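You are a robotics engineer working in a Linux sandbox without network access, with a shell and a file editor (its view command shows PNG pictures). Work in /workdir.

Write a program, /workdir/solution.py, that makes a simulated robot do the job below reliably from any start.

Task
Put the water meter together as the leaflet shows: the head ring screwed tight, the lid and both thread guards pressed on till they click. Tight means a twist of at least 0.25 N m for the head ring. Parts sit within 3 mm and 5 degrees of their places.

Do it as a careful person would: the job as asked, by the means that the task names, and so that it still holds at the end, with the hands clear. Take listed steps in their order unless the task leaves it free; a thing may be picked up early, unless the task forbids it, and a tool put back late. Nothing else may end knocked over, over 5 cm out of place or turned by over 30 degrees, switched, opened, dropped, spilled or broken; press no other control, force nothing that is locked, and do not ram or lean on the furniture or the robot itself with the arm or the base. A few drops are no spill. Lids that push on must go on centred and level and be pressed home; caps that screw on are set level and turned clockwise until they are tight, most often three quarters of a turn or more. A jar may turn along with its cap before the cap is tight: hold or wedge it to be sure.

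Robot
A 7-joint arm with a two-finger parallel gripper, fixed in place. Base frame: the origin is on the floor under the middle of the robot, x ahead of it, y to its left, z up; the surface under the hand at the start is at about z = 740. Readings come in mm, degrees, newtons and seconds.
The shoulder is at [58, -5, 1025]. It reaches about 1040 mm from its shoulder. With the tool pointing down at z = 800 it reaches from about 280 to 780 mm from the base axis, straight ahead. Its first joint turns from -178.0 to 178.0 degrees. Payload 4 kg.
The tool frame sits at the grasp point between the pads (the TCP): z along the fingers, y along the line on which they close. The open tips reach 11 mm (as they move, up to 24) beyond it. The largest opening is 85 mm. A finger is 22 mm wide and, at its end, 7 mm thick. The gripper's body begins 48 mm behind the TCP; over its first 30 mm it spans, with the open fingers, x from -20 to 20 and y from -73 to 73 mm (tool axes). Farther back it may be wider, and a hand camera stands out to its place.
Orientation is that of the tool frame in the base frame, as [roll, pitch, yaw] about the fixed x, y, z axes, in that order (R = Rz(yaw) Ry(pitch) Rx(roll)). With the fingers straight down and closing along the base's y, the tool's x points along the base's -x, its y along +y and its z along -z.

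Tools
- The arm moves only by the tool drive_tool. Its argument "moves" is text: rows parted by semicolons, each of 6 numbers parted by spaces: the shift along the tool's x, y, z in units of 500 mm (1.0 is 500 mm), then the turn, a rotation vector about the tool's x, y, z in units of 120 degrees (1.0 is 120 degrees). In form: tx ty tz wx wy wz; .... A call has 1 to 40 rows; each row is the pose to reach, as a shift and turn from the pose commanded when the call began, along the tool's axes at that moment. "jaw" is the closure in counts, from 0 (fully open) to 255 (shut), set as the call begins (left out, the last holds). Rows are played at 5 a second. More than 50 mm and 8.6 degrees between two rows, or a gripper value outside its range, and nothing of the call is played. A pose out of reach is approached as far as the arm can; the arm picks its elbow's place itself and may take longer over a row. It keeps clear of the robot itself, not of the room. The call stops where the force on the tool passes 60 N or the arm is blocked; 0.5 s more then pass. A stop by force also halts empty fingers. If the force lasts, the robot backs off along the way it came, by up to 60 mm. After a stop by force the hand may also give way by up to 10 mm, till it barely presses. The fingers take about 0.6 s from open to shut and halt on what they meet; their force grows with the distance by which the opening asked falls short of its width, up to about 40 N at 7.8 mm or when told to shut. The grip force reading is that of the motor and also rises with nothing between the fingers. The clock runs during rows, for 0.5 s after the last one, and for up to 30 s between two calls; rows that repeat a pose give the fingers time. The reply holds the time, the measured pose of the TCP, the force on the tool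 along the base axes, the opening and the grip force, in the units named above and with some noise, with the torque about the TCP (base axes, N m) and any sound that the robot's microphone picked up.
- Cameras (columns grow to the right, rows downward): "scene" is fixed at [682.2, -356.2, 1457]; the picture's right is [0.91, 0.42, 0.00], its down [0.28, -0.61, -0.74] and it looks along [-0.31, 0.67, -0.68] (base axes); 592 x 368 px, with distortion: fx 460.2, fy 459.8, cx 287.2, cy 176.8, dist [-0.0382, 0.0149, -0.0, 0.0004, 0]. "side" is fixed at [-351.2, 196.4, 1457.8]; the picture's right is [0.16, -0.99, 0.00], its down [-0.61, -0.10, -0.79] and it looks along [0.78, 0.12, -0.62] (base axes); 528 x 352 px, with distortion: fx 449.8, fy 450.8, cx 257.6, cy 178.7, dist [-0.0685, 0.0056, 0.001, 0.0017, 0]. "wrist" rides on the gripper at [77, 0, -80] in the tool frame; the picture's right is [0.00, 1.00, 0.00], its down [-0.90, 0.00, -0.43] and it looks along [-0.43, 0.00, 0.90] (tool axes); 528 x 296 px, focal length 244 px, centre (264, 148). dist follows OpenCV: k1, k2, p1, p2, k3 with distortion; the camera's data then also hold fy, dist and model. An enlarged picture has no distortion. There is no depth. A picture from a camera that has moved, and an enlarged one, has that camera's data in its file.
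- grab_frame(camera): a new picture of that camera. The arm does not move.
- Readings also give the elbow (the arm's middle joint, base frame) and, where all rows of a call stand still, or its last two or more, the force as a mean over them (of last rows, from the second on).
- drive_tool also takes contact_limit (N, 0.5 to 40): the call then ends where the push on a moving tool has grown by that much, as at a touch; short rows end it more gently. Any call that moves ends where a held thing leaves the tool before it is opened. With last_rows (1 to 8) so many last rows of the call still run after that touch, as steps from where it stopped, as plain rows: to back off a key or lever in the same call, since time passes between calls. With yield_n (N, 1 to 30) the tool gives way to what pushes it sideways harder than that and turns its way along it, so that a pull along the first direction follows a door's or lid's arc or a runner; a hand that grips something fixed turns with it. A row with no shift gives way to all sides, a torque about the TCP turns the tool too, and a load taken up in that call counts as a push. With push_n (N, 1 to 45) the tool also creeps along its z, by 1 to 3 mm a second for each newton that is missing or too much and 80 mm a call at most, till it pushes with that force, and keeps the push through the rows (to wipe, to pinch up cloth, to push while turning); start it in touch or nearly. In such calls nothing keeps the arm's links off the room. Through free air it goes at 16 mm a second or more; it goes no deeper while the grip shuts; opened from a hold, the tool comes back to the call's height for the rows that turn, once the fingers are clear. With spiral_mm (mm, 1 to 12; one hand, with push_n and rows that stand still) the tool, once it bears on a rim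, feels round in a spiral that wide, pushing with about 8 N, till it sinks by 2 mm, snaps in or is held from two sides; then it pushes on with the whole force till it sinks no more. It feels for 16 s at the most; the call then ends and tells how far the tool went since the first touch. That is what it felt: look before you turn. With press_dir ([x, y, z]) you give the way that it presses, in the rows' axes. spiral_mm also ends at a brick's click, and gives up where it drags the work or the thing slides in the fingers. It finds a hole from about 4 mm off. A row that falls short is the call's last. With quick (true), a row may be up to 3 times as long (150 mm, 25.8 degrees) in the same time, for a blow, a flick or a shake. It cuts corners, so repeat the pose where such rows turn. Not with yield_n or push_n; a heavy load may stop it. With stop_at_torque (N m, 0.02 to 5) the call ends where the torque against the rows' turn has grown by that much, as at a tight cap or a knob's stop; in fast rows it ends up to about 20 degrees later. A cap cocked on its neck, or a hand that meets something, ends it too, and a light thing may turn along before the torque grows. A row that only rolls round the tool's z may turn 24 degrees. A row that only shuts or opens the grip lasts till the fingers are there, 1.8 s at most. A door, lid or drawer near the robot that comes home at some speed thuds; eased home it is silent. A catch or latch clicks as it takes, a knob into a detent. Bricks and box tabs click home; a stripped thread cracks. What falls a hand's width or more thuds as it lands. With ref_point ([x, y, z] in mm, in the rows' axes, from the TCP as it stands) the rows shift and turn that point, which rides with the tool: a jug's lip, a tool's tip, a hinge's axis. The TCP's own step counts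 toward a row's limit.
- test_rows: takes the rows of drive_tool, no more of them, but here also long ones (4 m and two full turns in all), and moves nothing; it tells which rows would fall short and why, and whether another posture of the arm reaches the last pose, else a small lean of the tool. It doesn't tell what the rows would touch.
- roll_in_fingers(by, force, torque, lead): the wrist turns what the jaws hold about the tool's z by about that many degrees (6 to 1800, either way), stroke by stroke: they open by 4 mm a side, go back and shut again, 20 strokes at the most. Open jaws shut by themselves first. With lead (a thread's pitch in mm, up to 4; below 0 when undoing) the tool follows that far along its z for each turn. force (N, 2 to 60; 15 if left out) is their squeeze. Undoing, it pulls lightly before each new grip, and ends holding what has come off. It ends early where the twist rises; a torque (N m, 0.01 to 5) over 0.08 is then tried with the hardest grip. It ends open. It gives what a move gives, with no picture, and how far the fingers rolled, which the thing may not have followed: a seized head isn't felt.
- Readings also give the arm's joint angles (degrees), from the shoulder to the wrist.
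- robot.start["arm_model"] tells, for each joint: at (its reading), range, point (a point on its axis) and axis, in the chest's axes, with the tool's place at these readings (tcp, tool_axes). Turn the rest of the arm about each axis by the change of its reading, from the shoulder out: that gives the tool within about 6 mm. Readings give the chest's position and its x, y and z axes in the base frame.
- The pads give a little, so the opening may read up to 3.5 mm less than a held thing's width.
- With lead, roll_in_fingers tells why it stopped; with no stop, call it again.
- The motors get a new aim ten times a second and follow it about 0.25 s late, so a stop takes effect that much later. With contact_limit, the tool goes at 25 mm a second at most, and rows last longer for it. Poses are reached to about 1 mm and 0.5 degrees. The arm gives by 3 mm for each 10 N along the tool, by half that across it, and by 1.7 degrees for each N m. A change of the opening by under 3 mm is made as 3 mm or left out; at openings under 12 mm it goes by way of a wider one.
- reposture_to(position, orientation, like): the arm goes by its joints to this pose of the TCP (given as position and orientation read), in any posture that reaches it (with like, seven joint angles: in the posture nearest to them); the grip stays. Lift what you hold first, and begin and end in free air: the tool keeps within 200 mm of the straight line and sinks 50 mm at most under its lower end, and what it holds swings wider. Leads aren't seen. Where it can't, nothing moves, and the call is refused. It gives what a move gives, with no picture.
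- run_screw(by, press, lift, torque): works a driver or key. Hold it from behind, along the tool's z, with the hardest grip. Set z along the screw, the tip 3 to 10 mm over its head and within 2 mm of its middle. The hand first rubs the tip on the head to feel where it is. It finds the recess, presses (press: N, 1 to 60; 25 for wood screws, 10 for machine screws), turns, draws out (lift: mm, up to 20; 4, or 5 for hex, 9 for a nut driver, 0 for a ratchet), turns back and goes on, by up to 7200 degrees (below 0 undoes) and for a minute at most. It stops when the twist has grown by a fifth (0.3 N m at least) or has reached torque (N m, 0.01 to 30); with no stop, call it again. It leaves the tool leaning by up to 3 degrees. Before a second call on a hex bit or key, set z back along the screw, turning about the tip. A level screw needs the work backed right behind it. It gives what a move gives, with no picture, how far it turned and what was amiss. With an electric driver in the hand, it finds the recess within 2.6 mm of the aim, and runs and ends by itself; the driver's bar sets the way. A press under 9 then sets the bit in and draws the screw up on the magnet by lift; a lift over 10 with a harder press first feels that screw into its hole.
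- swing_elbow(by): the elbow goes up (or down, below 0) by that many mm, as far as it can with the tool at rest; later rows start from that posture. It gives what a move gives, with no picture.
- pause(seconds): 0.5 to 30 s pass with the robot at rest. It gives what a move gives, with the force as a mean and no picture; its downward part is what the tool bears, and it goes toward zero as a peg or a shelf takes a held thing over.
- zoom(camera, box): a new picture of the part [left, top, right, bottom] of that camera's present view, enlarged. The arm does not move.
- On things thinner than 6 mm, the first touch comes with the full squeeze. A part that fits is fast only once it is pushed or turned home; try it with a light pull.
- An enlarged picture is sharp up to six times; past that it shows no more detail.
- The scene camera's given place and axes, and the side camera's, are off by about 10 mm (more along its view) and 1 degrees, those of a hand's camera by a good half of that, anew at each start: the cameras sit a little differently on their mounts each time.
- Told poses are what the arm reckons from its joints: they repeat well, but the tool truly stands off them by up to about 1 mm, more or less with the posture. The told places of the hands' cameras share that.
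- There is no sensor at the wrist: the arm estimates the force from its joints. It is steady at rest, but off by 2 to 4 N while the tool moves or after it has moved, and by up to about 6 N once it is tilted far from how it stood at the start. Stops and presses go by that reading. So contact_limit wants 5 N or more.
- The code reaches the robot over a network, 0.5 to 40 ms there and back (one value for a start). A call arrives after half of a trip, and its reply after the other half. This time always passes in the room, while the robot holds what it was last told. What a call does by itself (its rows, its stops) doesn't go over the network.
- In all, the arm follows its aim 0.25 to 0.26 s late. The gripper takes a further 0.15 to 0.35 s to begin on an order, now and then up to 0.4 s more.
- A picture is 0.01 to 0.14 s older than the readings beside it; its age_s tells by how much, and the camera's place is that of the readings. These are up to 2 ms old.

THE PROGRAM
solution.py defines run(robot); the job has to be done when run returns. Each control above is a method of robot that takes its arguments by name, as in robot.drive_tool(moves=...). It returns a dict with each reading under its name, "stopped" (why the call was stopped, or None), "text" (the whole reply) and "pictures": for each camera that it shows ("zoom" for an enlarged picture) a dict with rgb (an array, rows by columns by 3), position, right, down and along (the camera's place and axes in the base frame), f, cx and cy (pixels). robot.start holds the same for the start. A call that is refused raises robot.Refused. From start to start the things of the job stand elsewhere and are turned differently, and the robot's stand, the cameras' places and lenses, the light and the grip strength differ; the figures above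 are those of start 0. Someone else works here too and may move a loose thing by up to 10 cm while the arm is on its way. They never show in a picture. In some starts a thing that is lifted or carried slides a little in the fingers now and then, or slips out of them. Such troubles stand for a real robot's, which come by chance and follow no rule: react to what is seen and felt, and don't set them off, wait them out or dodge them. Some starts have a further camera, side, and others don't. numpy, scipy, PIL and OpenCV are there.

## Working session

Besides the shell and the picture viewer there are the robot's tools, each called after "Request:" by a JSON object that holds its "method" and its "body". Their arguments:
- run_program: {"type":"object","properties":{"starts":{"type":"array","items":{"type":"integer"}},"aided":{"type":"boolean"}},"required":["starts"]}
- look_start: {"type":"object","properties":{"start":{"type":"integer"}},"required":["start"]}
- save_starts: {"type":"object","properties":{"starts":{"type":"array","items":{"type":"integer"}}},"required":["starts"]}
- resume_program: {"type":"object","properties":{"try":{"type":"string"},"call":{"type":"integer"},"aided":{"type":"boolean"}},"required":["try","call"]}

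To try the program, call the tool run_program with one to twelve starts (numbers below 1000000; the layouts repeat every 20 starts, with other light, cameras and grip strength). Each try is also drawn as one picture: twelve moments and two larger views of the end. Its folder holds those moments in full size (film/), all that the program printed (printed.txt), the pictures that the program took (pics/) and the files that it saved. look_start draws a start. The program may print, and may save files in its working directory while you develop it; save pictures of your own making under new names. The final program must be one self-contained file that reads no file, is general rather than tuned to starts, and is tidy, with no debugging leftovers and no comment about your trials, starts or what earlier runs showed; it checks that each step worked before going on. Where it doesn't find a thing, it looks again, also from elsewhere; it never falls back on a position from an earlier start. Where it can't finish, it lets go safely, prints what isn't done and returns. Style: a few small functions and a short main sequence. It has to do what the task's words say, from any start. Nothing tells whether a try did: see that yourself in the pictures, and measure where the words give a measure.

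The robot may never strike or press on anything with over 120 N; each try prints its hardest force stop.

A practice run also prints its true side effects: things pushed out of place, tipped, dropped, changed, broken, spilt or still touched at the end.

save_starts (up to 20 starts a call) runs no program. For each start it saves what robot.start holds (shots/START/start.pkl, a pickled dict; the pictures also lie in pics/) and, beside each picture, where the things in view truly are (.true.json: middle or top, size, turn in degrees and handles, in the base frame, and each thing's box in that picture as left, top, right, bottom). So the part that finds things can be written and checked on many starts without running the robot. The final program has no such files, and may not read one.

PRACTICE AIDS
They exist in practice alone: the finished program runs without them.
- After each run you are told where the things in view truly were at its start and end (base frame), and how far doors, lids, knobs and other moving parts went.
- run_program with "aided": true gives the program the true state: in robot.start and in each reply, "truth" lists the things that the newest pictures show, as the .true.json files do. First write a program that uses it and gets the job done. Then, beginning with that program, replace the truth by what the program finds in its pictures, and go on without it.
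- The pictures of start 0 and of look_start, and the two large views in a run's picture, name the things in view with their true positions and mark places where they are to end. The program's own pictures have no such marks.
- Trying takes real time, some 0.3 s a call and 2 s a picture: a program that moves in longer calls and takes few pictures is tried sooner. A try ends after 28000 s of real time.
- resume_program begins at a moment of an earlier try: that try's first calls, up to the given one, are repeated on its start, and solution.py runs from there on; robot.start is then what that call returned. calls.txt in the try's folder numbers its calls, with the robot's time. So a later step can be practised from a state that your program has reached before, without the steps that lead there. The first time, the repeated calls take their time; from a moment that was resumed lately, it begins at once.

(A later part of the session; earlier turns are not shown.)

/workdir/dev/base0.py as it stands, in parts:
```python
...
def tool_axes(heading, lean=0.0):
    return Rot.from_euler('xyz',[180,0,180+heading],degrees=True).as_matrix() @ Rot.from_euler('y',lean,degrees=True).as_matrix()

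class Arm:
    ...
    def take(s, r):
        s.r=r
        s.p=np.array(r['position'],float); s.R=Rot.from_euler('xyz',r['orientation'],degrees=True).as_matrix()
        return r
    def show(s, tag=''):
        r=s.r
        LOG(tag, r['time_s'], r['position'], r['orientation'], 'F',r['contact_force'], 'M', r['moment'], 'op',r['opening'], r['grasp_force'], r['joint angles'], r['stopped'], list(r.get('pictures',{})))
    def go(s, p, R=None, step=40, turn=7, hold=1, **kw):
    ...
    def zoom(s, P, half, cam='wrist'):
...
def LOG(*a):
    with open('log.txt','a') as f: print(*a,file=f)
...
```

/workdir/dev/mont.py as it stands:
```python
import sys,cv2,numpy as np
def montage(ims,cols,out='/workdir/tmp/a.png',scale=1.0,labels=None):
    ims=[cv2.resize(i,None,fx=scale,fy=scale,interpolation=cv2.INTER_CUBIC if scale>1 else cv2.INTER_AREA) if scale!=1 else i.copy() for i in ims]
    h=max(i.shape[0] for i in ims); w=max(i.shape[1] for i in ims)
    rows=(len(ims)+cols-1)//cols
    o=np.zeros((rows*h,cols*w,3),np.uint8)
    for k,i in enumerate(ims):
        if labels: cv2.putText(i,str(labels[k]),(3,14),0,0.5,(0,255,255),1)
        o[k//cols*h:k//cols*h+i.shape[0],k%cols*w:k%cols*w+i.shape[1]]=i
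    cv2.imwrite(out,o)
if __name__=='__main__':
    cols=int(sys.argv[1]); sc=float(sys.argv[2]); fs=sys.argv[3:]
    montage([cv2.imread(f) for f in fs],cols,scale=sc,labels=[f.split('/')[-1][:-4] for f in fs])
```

Request:
{"method": "run_program", "body": {"starts": [1], "aided": true}}

```text
start 1: the program ran to its end; ended at 116 s after 110 calls; force stops 0; side effects: none; picture: runs/005_start1/film.png
truly, at the start (base frame, mm): sieve basket middle [542.0, 186.0, 752.0], turned 145.0 degrees; measuring cup middle [653.0, 506.0, 755.0], turned -168.0 degrees; impeller middle [396.0, 413.0, 763.0], turned 51.0 degrees; bearing plate middle [535.0, 642.0, 747.0], turned 161.0 degrees; dial register middle [297.0, 565.0, 752.0], turned 131.0 degrees; seal ring middle [633.0, 230.0, 752.0], turned -45.0 degrees; head ring middle [720.0, 313.0, 771.0], turned -16.0 degrees; dial lid middle [813.0, 207.0, 746.0], turned -152.0 degrees; thread guard middle [423.0, 483.0, 756.0], turned -72.0 degrees; thread guard middle [512.0, 277.0, 756.0], turned -132.0 degrees
truly, at the end (base frame, mm): sieve basket middle [542.0, 186.0, 752.0], turned 145.0 degrees; measuring cup middle [653.0, 506.0, 755.0], turned -168.0 degrees; impeller middle [396.0, 413.0, 763.0], turned 51.0 degrees; bearing plate middle [535.0, 642.0, 747.0], turned 161.0 degrees; dial register middle [297.0, 565.0, 752.0], turned 131.0 degrees; seal ring middle [633.0, 230.0, 752.0], turned -45.0 degrees; head ring middle [720.0, 313.0, 771.0], turned -16.0 degrees; dial lid middle [813.0, 207.0, 746.0], turned -152.0 degrees; thread guard middle [423.0, 483.0, 756.0], turned -72.0 degrees; thread guard middle [512.0, 277.0, 756.0], turned -132.0 degrees; leaflet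 middle [855.0, 543.0, 873.0], turned -54.0 degrees; seal tin middle [198.0, 679.0, 748.0], turned -45.0 degrees
truly, parts that move: brown mailer right inner wall turns from 90 (shut) to 0 (open) degrees: 0 at the start, 0 to 0 on the way, 0 at the end; brown mailer right wall top turns from 90 (shut) to 0 (open) degrees: 0 at the start, 0 to 0 on the way, 0 at the end; brown mailer right outer wall turns from 90 (shut) to 0 (open) degrees: -0 at the start, -0 to -0 on the way, -0 at the end; brown mailer right front ear turns from 90 (shut) to 0 (open) degrees: -0 at the start, -0 to -0 on the way, -0 at the end; brown mailer front wall turns from 90 (shut) to 0 (open) degrees: 0 at the start, 0 to 0 on the way, 0 at the end
```

```bash
cd /workdir; d=$(ls -d runs/* | tail -1); echo $d; grep -c . $d/log.txt; grep go $d/log.txt | grep -v None | head; python3 dev/mont.py 6 0.66 $(ls $d/pics/*zoom.png)
```

```text
runs/005_start1
111
```

View /workdir/tmp/a.png

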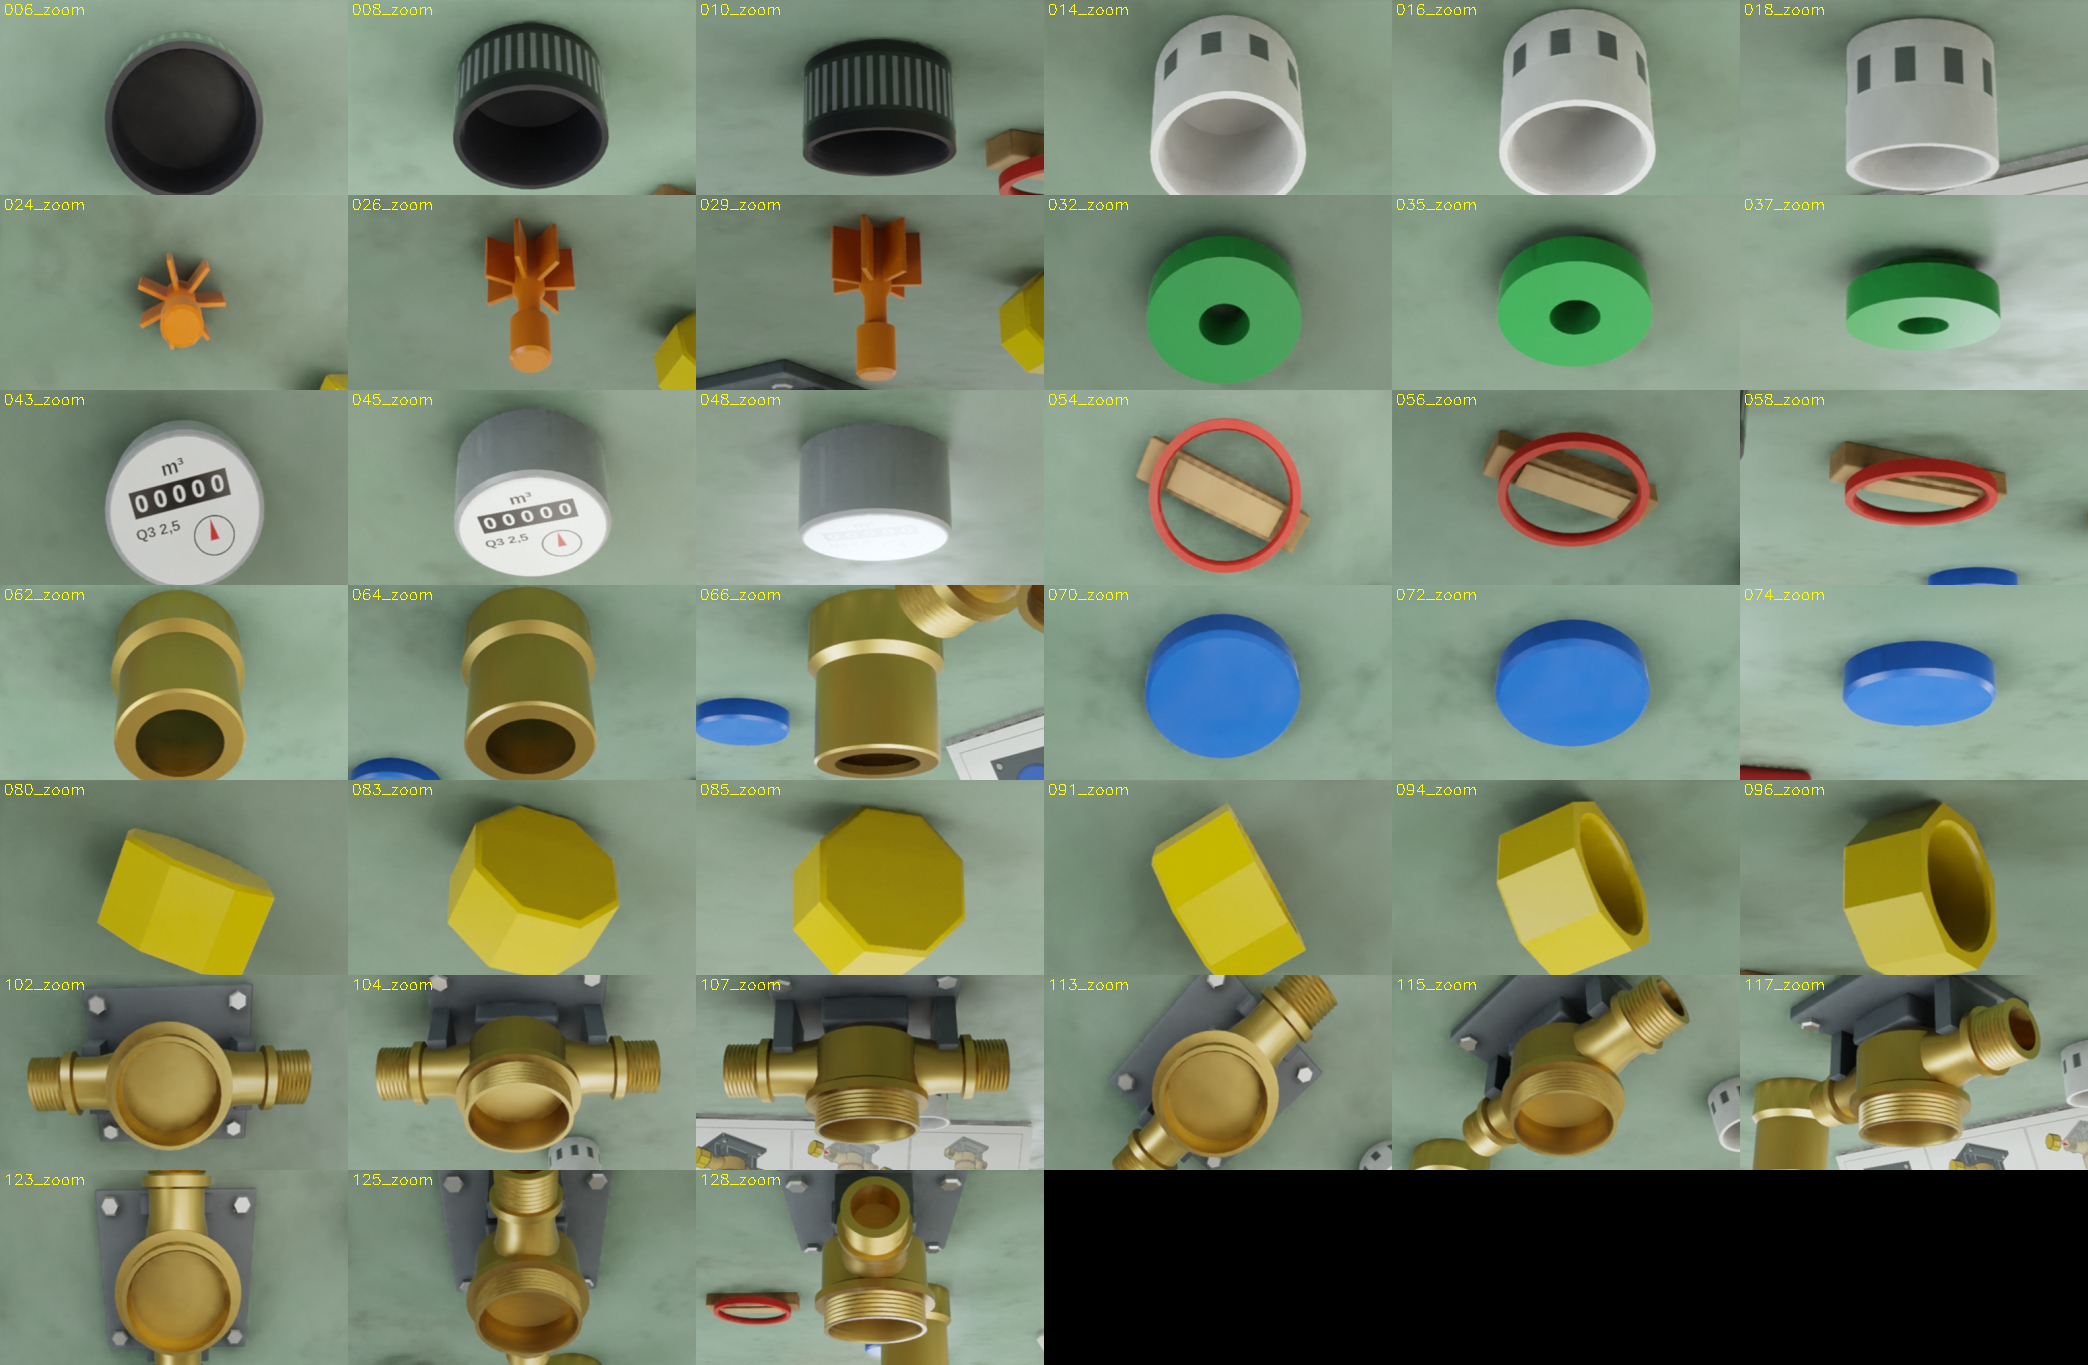

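```bash
cd /workdir; cat > dev/fit0.py <<'EOF'
import numpy as np, cv2, pickle
from scipy.spatial.transform import Rotation as Rot
from scipy.optimize import least_squares
from scipy.ndimage import map_coordinates
np.set_printoptions(precision=2,suppress=True,linewidth=200)
class View:
    def __init__(s,pic):
        s.rgb=pic['rgb']; s.f=pic['f']; s.c0=np.array([pic['cx'],pic['cy']])-.5
        u,_,vt=np.linalg.svd(np.column_stack([pic['right'],pic['down'],pic['along']])); s.A=u@vt; s.pos=np.array(pic['position'],float)
        s.img=cv2.GaussianBlur(np.sqrt(s.rgb.astype(np.float32)/255),(0,0),1.0)
    def pose(s,m): return s.pos+s.A@m[:3], s.A@Rot.from_rotvec(m[3:],degrees=True).as_matrix()
    def proj(s,P,m):
        c,A=s.pose(m); q=(P-c)@A
        return s.f*q[...,:2]/q[...,2:]+s.c0
    def back(s,uv,m,z):
        c,A=s.pose(m); d=A@np.r_[(np.array(uv)-s.c0)/s.f,1]; return c+d*(z-c[2])/d[2]
def ring(c,r,cam,kind='all',axis=(0,0,1),n=48):
    a=np.array(axis,float); u=np.cross(a,[0.3,1,0.2]); u/=np.linalg.norm(u); v=np.cross(a,u)
    t=np.arange(n)*2*np.pi/n; N=np.outer(np.cos(t),u)+np.outer(np.sin(t),v); P=c+r*N
    d=cam-P; d/=np.linalg.norm(d,axis=1)[:,None]; f=(N*d).sum(1)
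    ok={'all':f>-9,'near':f>0.03,'far':f<-0.0,'vfar':f<-0.1,'vnear':f>0.2}[kind]
    return P,np.cross(a,N),ok
def sides(c0,c1,r,cam,n=8):
    a=c1-c0; a=a/np.linalg.norm(a); d=cam-c0; d=d-a*(d@a); L=np.linalg.norm(d); d/=L; e=np.cross(a,d)
    k=min(r/L,1); out=[]
    for sg in(-1,1): out.append(np.linspace(c0,c1,n)+r*(k*d+sg*np.sqrt(1-k*k)*e))
    return np.vstack(out),np.tile(a,(2*n,1)),np.full(2*n,L>r*1.3)
def cat(*e): return [np.concatenate(x) for x in zip(*e)]
def search(v,uv,nrm,reach):
    s=np.arange(-reach,reach+.01,.5); pts=uv[:,None]+nrm[:,None]*s[:,None]
    val=np.stack([map_coordinates(v.img[...,k],[pts[...,1],pts[...,0]],order=1,mode='nearest') for k in range(3)],-1)
    g=np.linalg.norm(np.gradient(val,axis=1),axis=2)*2
    peak=np.zeros_like(g,bool); peak[:,1:-1]=(g[:,1:-1]>=g[:,:-2])&(g[:,1:-1]>g[:,2:])
    w=np.where(peak,np.minimum(g,.05)*np.exp(-(s/reach)**2),0); k=np.clip(w.argmax(1),1,len(s)-2); i=np.arange(len(k))
    a,b,c=g[i,k-1],g[i,k],g[i,k+1]; off=s[k]+.25*(a-c)/np.minimum(a-2*b+c,-1e-9)
    h,wd=v.img.shape[:2]; ok=(w.max(1)>.006)&(uv[:,0]>3)&(uv[:,0]<wd-4)&(uv[:,1]>3)&(uv[:,1]<h-4)
    return uv+nrm*np.clip(off,-reach,reach)[:,None],ok
def fit(items,par,free,reaches=(3,2,1.2,.8,.6),prior={}):
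    """items: (view, model(par,cam)->P,T,ok); par dict with 'm' mount"""
    par={k:np.array(x,float) for k,x in par.items()}
    def unpack(x):
        p=dict(par); i=0
        for k in free: n=par[k].size; p[k]=x[i:i+n].reshape(par[k].shape); i+=n
        return p
    x0=x=np.concatenate([par[k].ravel() for k in free])
    sig=np.concatenate([np.broadcast_to(prior.get(k,20.),par[k].shape).ravel() for k in free])
    for reach in reaches:
        p=unpack(x); obs=[]
        for v,mod in items:
            cam=v.pose(p['m'])[0]; P,T,ok=mod(p,cam); uv=v.proj(P,p['m']); t=v.proj(P+.1*T,p['m'])-uv; t/=np.linalg.norm(t,axis=1)[:,None]
            nrm=t[:,::-1]*[1,-1]; sc=v.f/np.linalg.norm(P.mean(0)-cam)
            e,good=search(v,uv,nrm,max(2,reach*sc)); ok=ok&good; obs.append((ok,e[ok],nrm[ok],sc))
        def res(x,split=False):
            p=unpack(x); out=[]
            for (v,mod),(ok,e,nrm,sc) in zip(items,obs):
                P=mod(p,v.pose(p['m'])[0])[0][ok]; out.append(((v.proj(P,p['m'])-e)*nrm).sum(1)/sc)
            return out if split else np.concatenate(out+[(x-x0)/sig*.3])
        x=least_squares(res,x,loss='cauchy',f_scale=reach/5,diff_step=None,x_scale=1,max_nfev=15).x
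    return unpack(x),res(x,True),obs
def draw(v,mod,p,obs=None,k=2):
    im=cv2.resize(v.rgb[...,::-1],None,fx=k,fy=k,interpolation=cv2.INTER_CUBIC)
    P,T,ok=mod(p,v.pose(p['m'])[0])
    for u in v.proj(P[ok],p['m']): cv2.circle(im,tuple(int(a) for a in np.clip((u+.5)*k*4,-1e5,1e5)),5,(255,0,255),-1,cv2.LINE_AA,2)
    return im
EOF
cat > dev/m1.py <<'EOF'
from fit0 import *; from mont import montage
L=pickle.load(open('/workdir/runs/005_start1/log.pkl','rb'))
Z=np.array([0,0,1.])
def mk(name,rings,sds=()):
    def mod(p,cam):
        c=np.r_[p['xy'+name],0]
        return cat(*[ring(c+Z*z,r,cam,k) for r,z,k in rings])
    return mod
defs={'sieve basket':[(21,765,'all'),(19,765,'all')],'measuring cup':[(18,771,'all'),(16,771,'all')],'bearing plate':[(20,754,'all'),(6.5,754,'all')],'dial lid':[(28,740,'near'),(28,751,'far')],'seal ring':[(28.5,755,'far'),(25,755,'near')]}
par={'m':np.zeros(6)}; items=[]
for e in L:
    if e['name'] in defs:
        par['xy'+e['name']]=e['P'][:2]; items.append((View(e['pic']),mk(e['name'],defs[e['name']])))
best=None
for dx in (-3,0,3):
  for dy in (-5,-2,2,5):
    par['m']=np.array([dx,dy,0,0,0,0.])
    p,r,obs=fit(items,par,['m'],reaches=(4,3,2,1),prior={'m':[5,5,5,.6,.6,.6]})
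    sc=(np.abs(np.concatenate(r))<.4).sum(); print(dx,dy,p['m'],sc)
    if best is None or sc>best[0]: best=(sc,p)
p,r,obs=fit(items,best[1],list(par),reaches=(1.5,1,.6),prior={k:.05 if k!='m' else 5 for k in par})
print(p,[np.median(np.abs(x)).round(2) for x in r])
montage([draw(v,m,p,k=1) for v,m in items],3)
EOF
cd dev; time python3 m1.py
```

```text
-3 -5 [-5.17 -3.45 -8.94 -0.54  0.86  0.6 ] 739
-3 -2 [-5.18 -3.46 -8.94 -0.55  0.87  0.59] 746
-3 2 [-5.46 -0.53 -9.33  0.12  0.93  0.65] 741
-3 5 [-6.6   3.96 -4.84  0.02  1.17 -0.03] 343
0 -5 [-5.17 -3.48 -8.94 -0.55  0.86  0.6 ] 740
0 -2 [-5.21 -3.45 -8.92 -0.54  0.87  0.6 ] 743
0 2 [-4.97  0.13 -9.15  0.28  0.81  0.68] 701
0 5 [-0.28  3.56 -3.54 -0.06 -0.24  0.37] 332
3 -5 [-5.17 -3.62 -8.91 -0.58  0.86  0.6 ] 738
3 -2 [-5.22 -3.41 -8.92 -0.53  0.87  0.6 ] 740
3 2 [ 4.37  4.3  -9.43  1.23 -1.3  -0.44] 582
3 5 [ 8.7   3.82 -3.86 -0.03 -2.07  0.81] 295
{'m': array([-5.46, -3.48, -9.64, -0.47,  0.98,  0.7 ]), 'xysieve basket': array([542.01, 186.  ]), 'xymeasuring cup': array([652.32, 506.39]), 'xybearing plate': array([533.89, 641.72]), 'xyseal ring': array([632.69, 230.46]), 'xydial lid': array([812.73, 207.49])} [np.float64(0.07), np.float64(0.06), np.float64(0.3), np.float64(0.1), np.float64(0.37), np.float64(0.05), np.float64(0.05), np.float64(0.05), np.float64(0.08), np.float64(0.1), np.float64(0.17), np.float64(0.24), np.float64(0.11), np.float64(0.12), np.float64(0.2)]
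real	0m15.735s
user	0m16.588s
sys	0m0.305s
```

View /workdir/tmp/a.png

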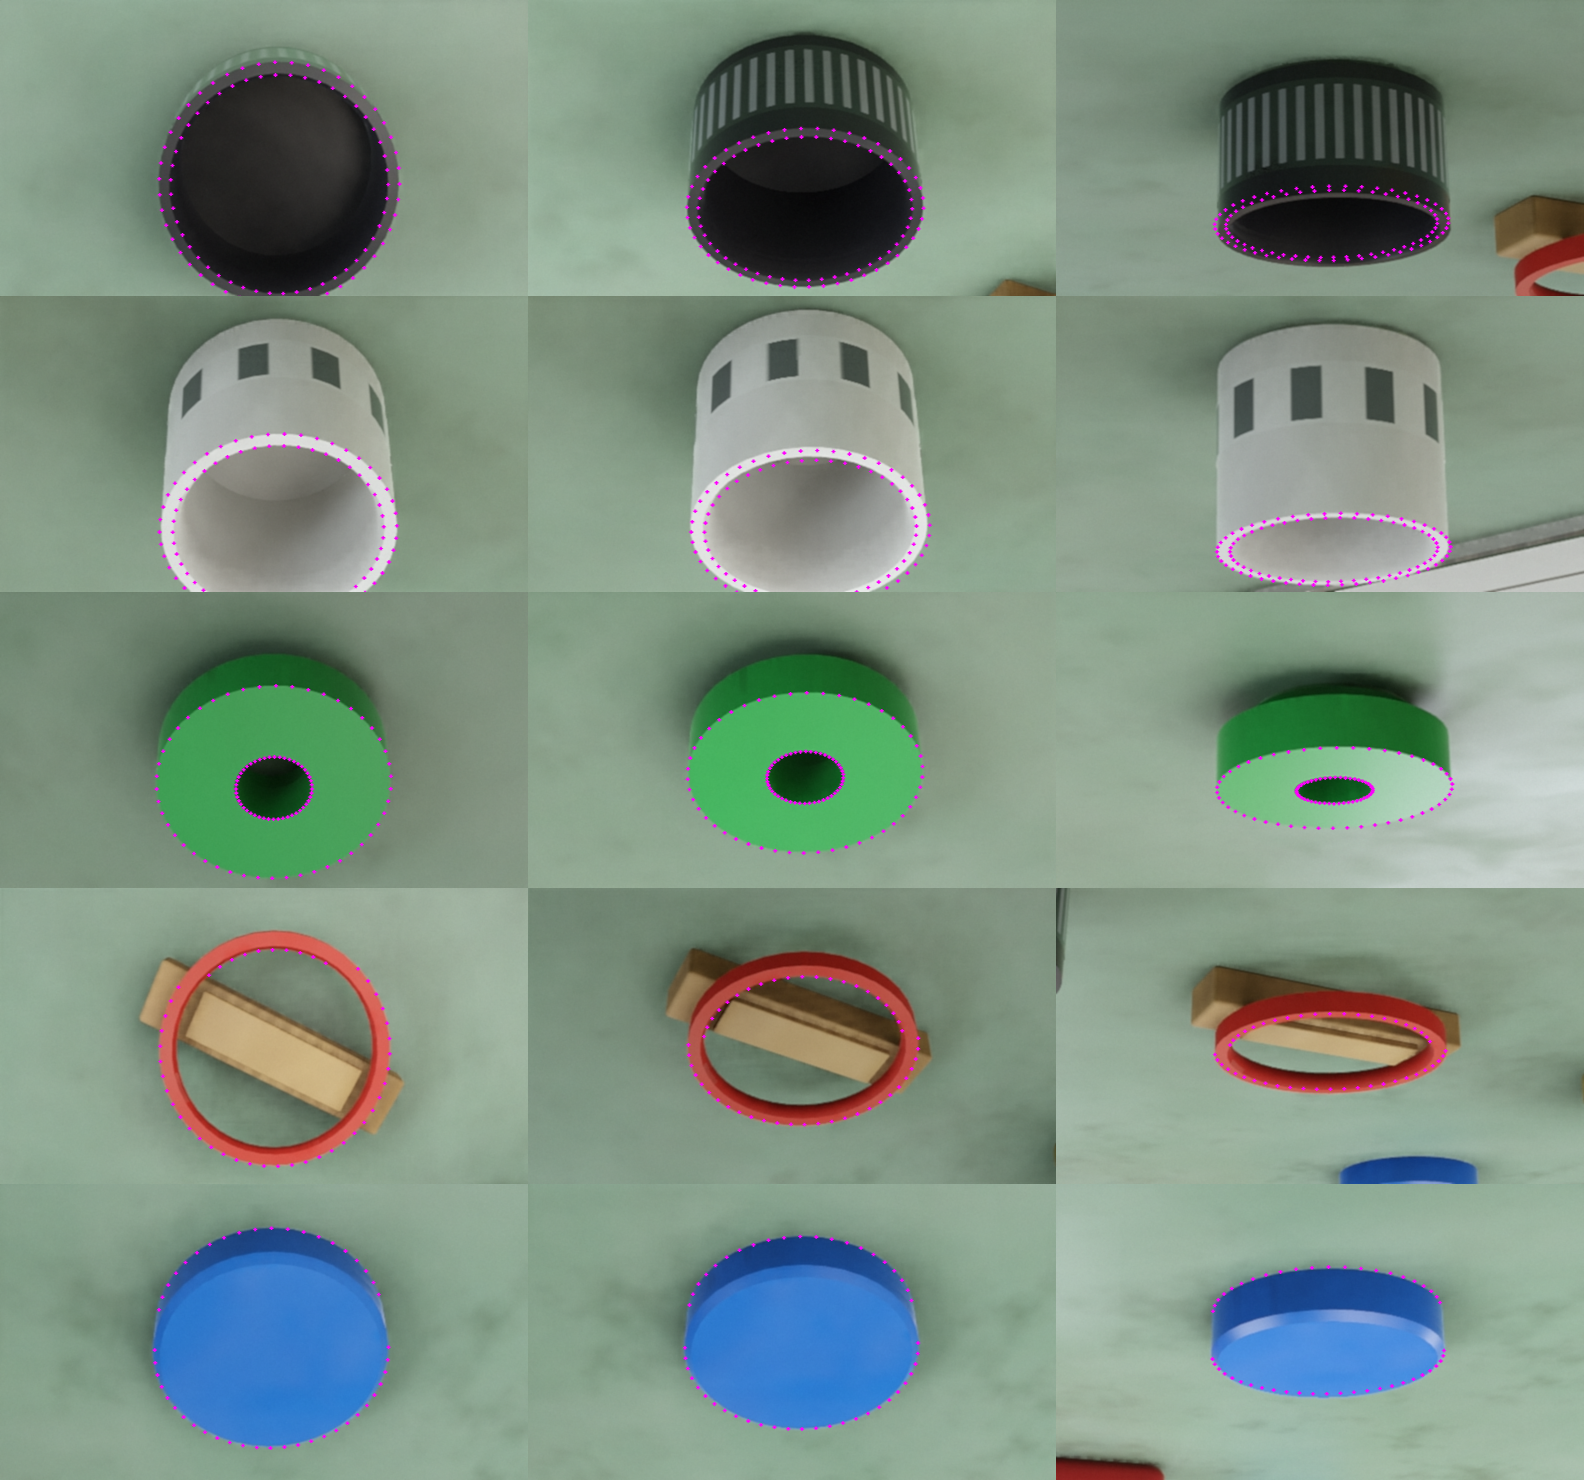

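```bash
cd /workdir; cat > dev/m2.py <<'EOF'
from fit0 import *; from mont import montage
L=pickle.load(open('/workdir/runs/005_start1/log.pkl','rb'))
m=np.array([-5.46, -3.48, -9.64, -0.47,  0.98,  0.7 ]); Z=np.array([0,0,1.])
def rect(v,c,e1,e2,xr,yr,k=8,off=0):
    X,Y=np.meshgrid(np.arange(xr[0],xr[1],1/k),np.arange(yr[1],yr[0],-1/k))
    uv=v.proj(c+X[...,None]*e1+Y[...,None]*e2,m).astype(np.float32)
    im=cv2.remap(v.rgb[...,::-1].copy(),uv[...,0],uv[...,1],cv2.INTER_CUBIC); o=im.copy()
    for x in range(-100,100,5):
        u=int((x-xr[0])*k); cv2.line(o,(u,0),(u,9999),(255,255,255),1); 
        if x%10==0: cv2.putText(im,str(x),(u+1,12),0,.4,(0,255,255))
    for y in range(-100,100,5):
        u=int((yr[1]-y)*k); cv2.line(o,(0,u),(9999,u),(255,255,255),1); cv2.putText(im,str(y+off),(1,u-1),0,.4,(0,255,255))
    return cv2.addWeighted(im,.75,o,.25,0)
if __name__=='__main__':
  HV=[View(e['pic']) for e in L if e['name']=='housing']
  def mod(p,cam):
    c=np.r_[p['xy'],0]
    return cat(ring(c+Z*p['zr'],p['ri'],cam,'all'))
  print([v.back(u,m,805) for v,u in [(HV[0],(259,178))]])
  c0=HV[0].back((259,178),m,805)
  for z in (800,804,808,812):
    c0=HV[0].back((259,178),m,z)
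    p,r,obs=fit([(v,mod) for v in HV],dict(m=m,xy=c0[:2],zr=z,ri=22),['xy','zr','ri'],reaches=(3,2,1,.6))
    print(p,(np.abs(np.concatenate(r))<.3).sum())
EOF
cd dev; python3 m2.py
```

```text
[array([591.51, 396.12, 805.  ])]
{'m': array([-5.46, -3.48, -9.64, -0.47,  0.98,  0.7 ]), 'xy': array([592.78, 397.06]), 'zr': array(800.13), 'ri': array(22.4)} 190
{'m': array([-5.46, -3.48, -9.64, -0.47,  0.98,  0.7 ]), 'xy': array([592.88, 396.45]), 'zr': array(804.33), 'ri': array(23.12)} 164
{'m': array([-5.46, -3.48, -9.64, -0.47,  0.98,  0.7 ]), 'xy': array([592.3 , 395.38]), 'zr': array(807.66), 'ri': array(23.08)} 216
{'m': array([-5.46, -3.48, -9.64, -0.47,  0.98,  0.7 ]), 'xy': array([591.73, 395.75]), 'zr': array(809.43), 'ri': array(22.67)} 151
```

```bash
cd /workdir; cat > dev/m3.py <<'EOF'
from m2 import *
HV=[View(e['pic']) for e in L if e['name']=='housing']
c=np.array([592.3,395.6,740]); h=np.radians(-44.5); e1=np.array([np.cos(h),np.sin(h),0]); e2=np.cross(Z,e1)
a=rect(HV[2],c,e1,Z,(-75,75),(0,85),k=8)
b=rect(HV[0],c+Z*40,e1,e2,(-75,75),(-42,42),k=8)
montage([a,b],1)
EOF
cd dev; python3 m3.py
```

```text
(no output)
```

View /workdir/tmp/a.png

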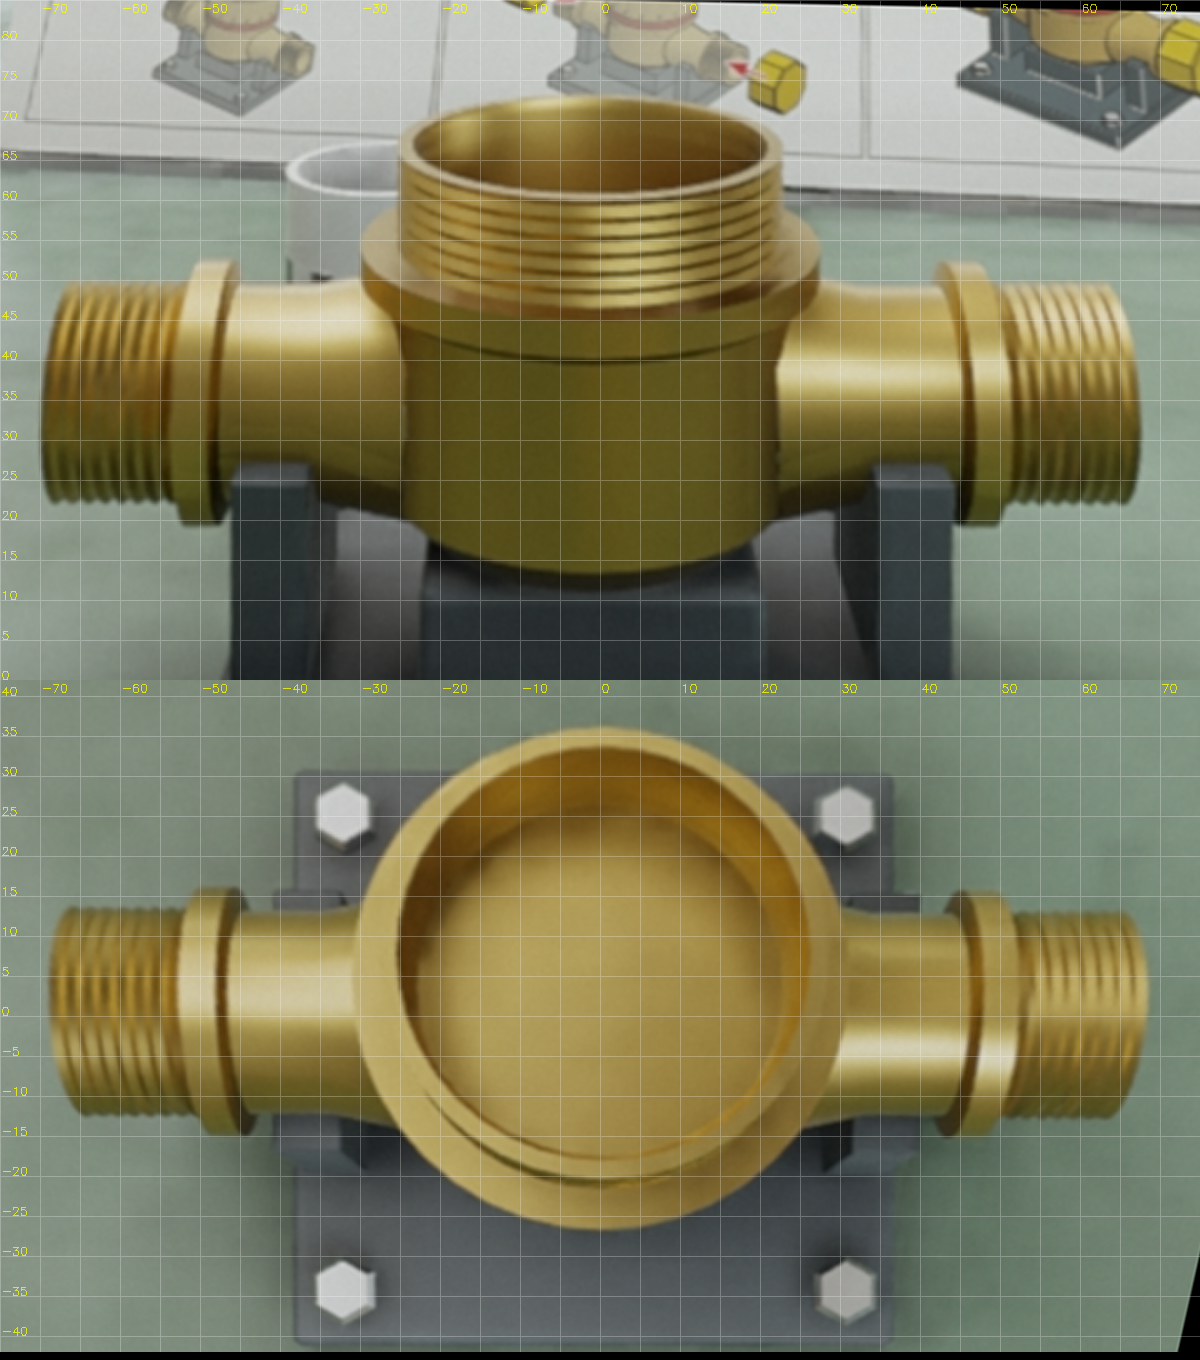

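```bash
cd /workdir; cat > dev/m4.py <<'EOF'
from m2 import *
ims=[]
for n in ['head ring','impeller','bearing plate','dial lid','dial register','seal ring']:
    e=[e for e in L if e['name']==n][2]; v=View(e['pic'])
    c=np.r_[e['P'][:2],740.]; d=c-v.pose(m)[0]; d[2]=0; d/=np.linalg.norm(d)
    ims.append(rect(v,c,np.cross(d,Z),Z,(-35,35),(-10,72) if len(ims)<3 else (-10,35),k=7))
montage(ims,3)
EOF
cd dev; python3 m4.py; cd ..; cat dev/base0.py > solution.py; cat >> solution.py <<'EOF'
def run(robot):
    a=Arm(robot); a.show()
    p=np.array([420,340,900.]); R=tool_axes(-45)
    a.go(p,R)
    for k in range(3): a.go(p,R)
    for d in ([.3,0,0],[0,.3,0],[0,0,.3],[-1,0,0],[0,-1,0],[0,0,-1]):
        p=p+d; LOG('target',p); a.go(p,R); a.go(p,R)
    for j in (0,30,60,90,120,150,180,210,230,255):
        a.take(robot.drive_tool(moves='0 0 0 0 0 0',jaw=j)); a.show('jaw %d'%j)
    for j in (0,100,150,255):
        a.take(robot.drive_tool(moves='0 0 0 0 0 0',jaw=j))
        a.go([420,340,778],R); a.go([420,340,778],R)
        LOG('touch',j)
        r=a.go([420,340,740],R,step=2,contact_limit=6); LOG(r['text'])
        a.take(robot.pause(seconds=.5)); a.show('pause')
        for k in range(3):
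            a.go(a.p+[0,0,1],R,hold=2)
        a.go([420,340,790],R)
    a.take(robot.drive_tool(moves='0 0 0 0 0 0',jaw=0))
    for h in (-20,-110):
        a.go([420,340,830],tool_axes(h))
        for c in ('scene','side'):
            pic=robot.start['pictures'][c]; q=np.array([420,340,920])-pic['position']; z=q@pic['along']; u=pic['cx']+pic['f']*(q@pic['right'])/z; v=pic['cy']+pic['f']*(q@pic['down'])/z; w=pic['f']*125/z
            r=robot.zoom(camera=c,box=[int(u-w),int(v-w),int(u+w),int(v+w)]); a.log.append(dict(p=a.p,R=a.R,pic=r['pictures']['zoom']))
    pickle.dump(a.log,open('log.pkl','wb'))
EOF
```

```text
(no output)
```

View /workdir/tmp/a.png

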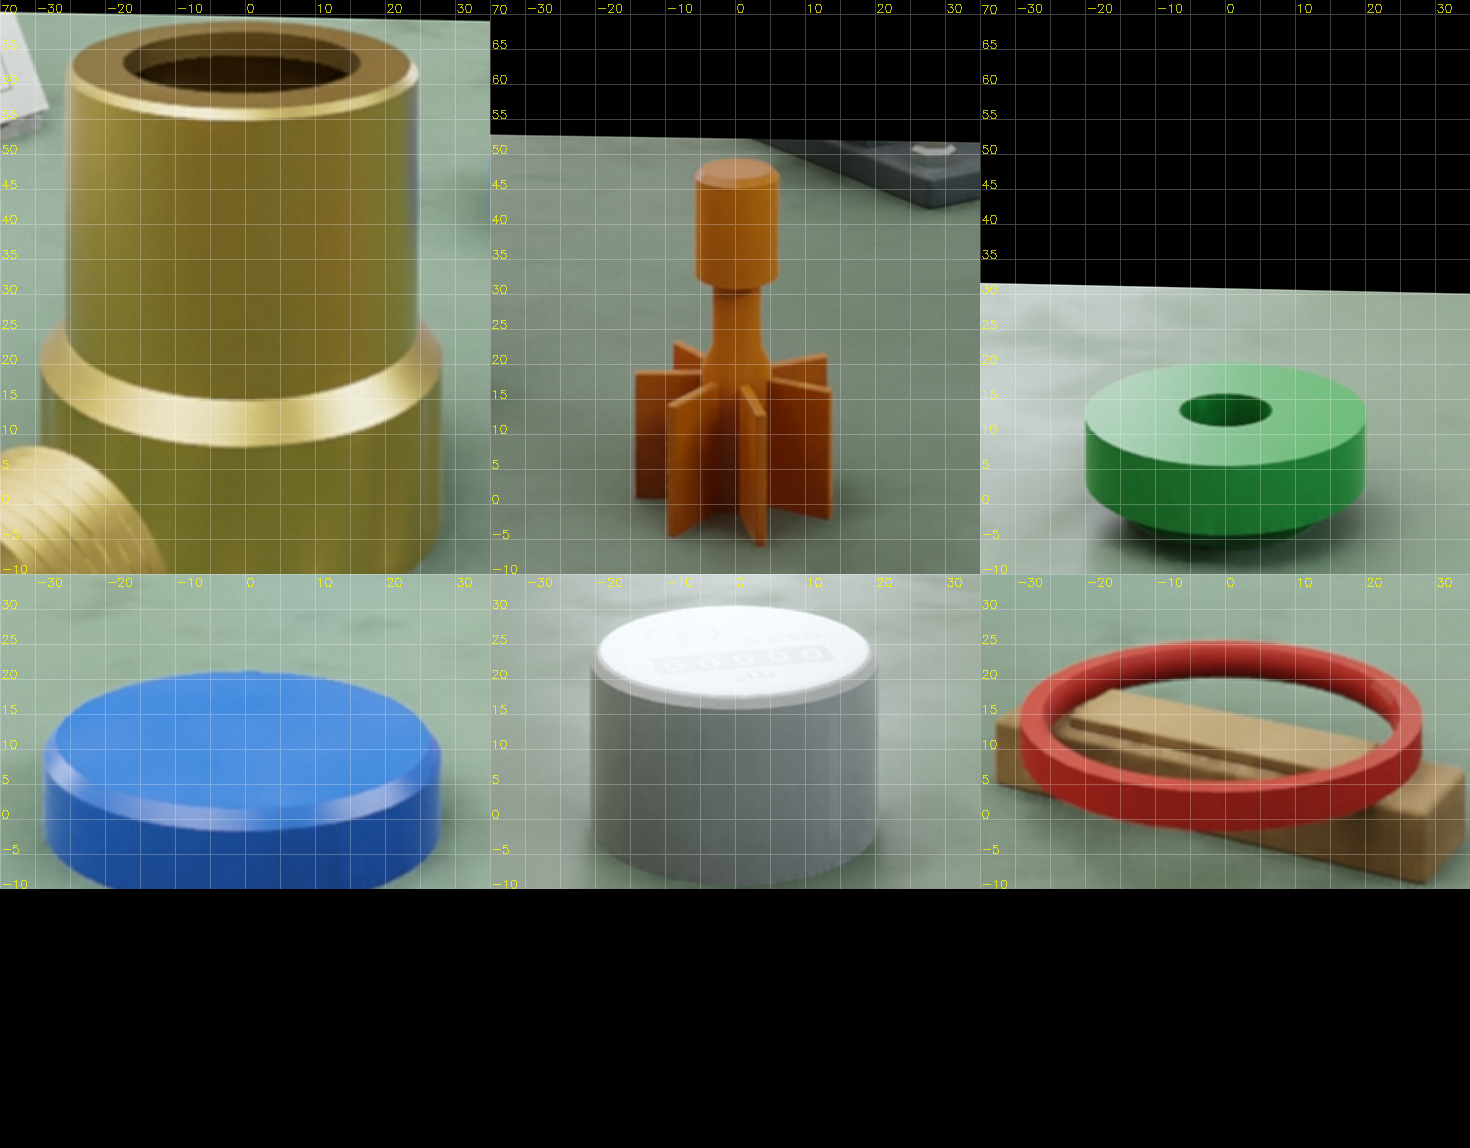

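Request:
{"method": "run_program", "body": {"starts": [1], "aided": true}}

```text
start 1: the program ran to its end; ended at 80 s after 69 calls; force stops 0; side effects: none; picture: runs/006_start1/film.png
truly, at the start (base frame, mm): sieve basket middle [542.0, 186.0, 752.0], turned 145.0 degrees; measuring cup middle [653.0, 506.0, 755.0], turned -168.0 degrees; impeller middle [396.0, 413.0, 763.0], turned 51.0 degrees; bearing plate middle [535.0, 642.0, 747.0], turned 161.0 degrees; dial register middle [297.0, 565.0, 752.0], turned 131.0 degrees; seal ring middle [633.0, 230.0, 752.0], turned -45.0 degrees; head ring middle [720.0, 313.0, 771.0], turned -16.0 degrees; dial lid middle [813.0, 207.0, 746.0], turned -152.0 degrees; thread guard middle [423.0, 483.0, 756.0], turned -72.0 degrees; thread guard middle [512.0, 277.0, 756.0], turned -132.0 degrees
truly, at the end (base frame, mm): sieve basket middle [542.0, 186.0, 752.0], turned 145.0 degrees; measuring cup middle [653.0, 506.0, 755.0], turned -168.0 degrees; impeller middle [396.0, 413.0, 763.0], turned 51.0 degrees; bearing plate middle [535.0, 642.0, 747.0], turned 161.0 degrees; dial register middle [297.0, 565.0, 752.0], turned 131.0 degrees; seal ring middle [633.0, 230.0, 752.0], turned -45.0 degrees; head ring middle [720.0, 313.0, 771.0], turned -16.0 degrees; dial lid middle [813.0, 207.0, 746.0], turned -152.0 degrees; thread guard middle [423.0, 483.0, 756.0], turned -72.0 degrees; thread guard middle [512.0, 277.0, 756.0], turned -132.0 degrees; seal tin middle [198.0, 679.0, 748.0], turned -45.0 degrees
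```

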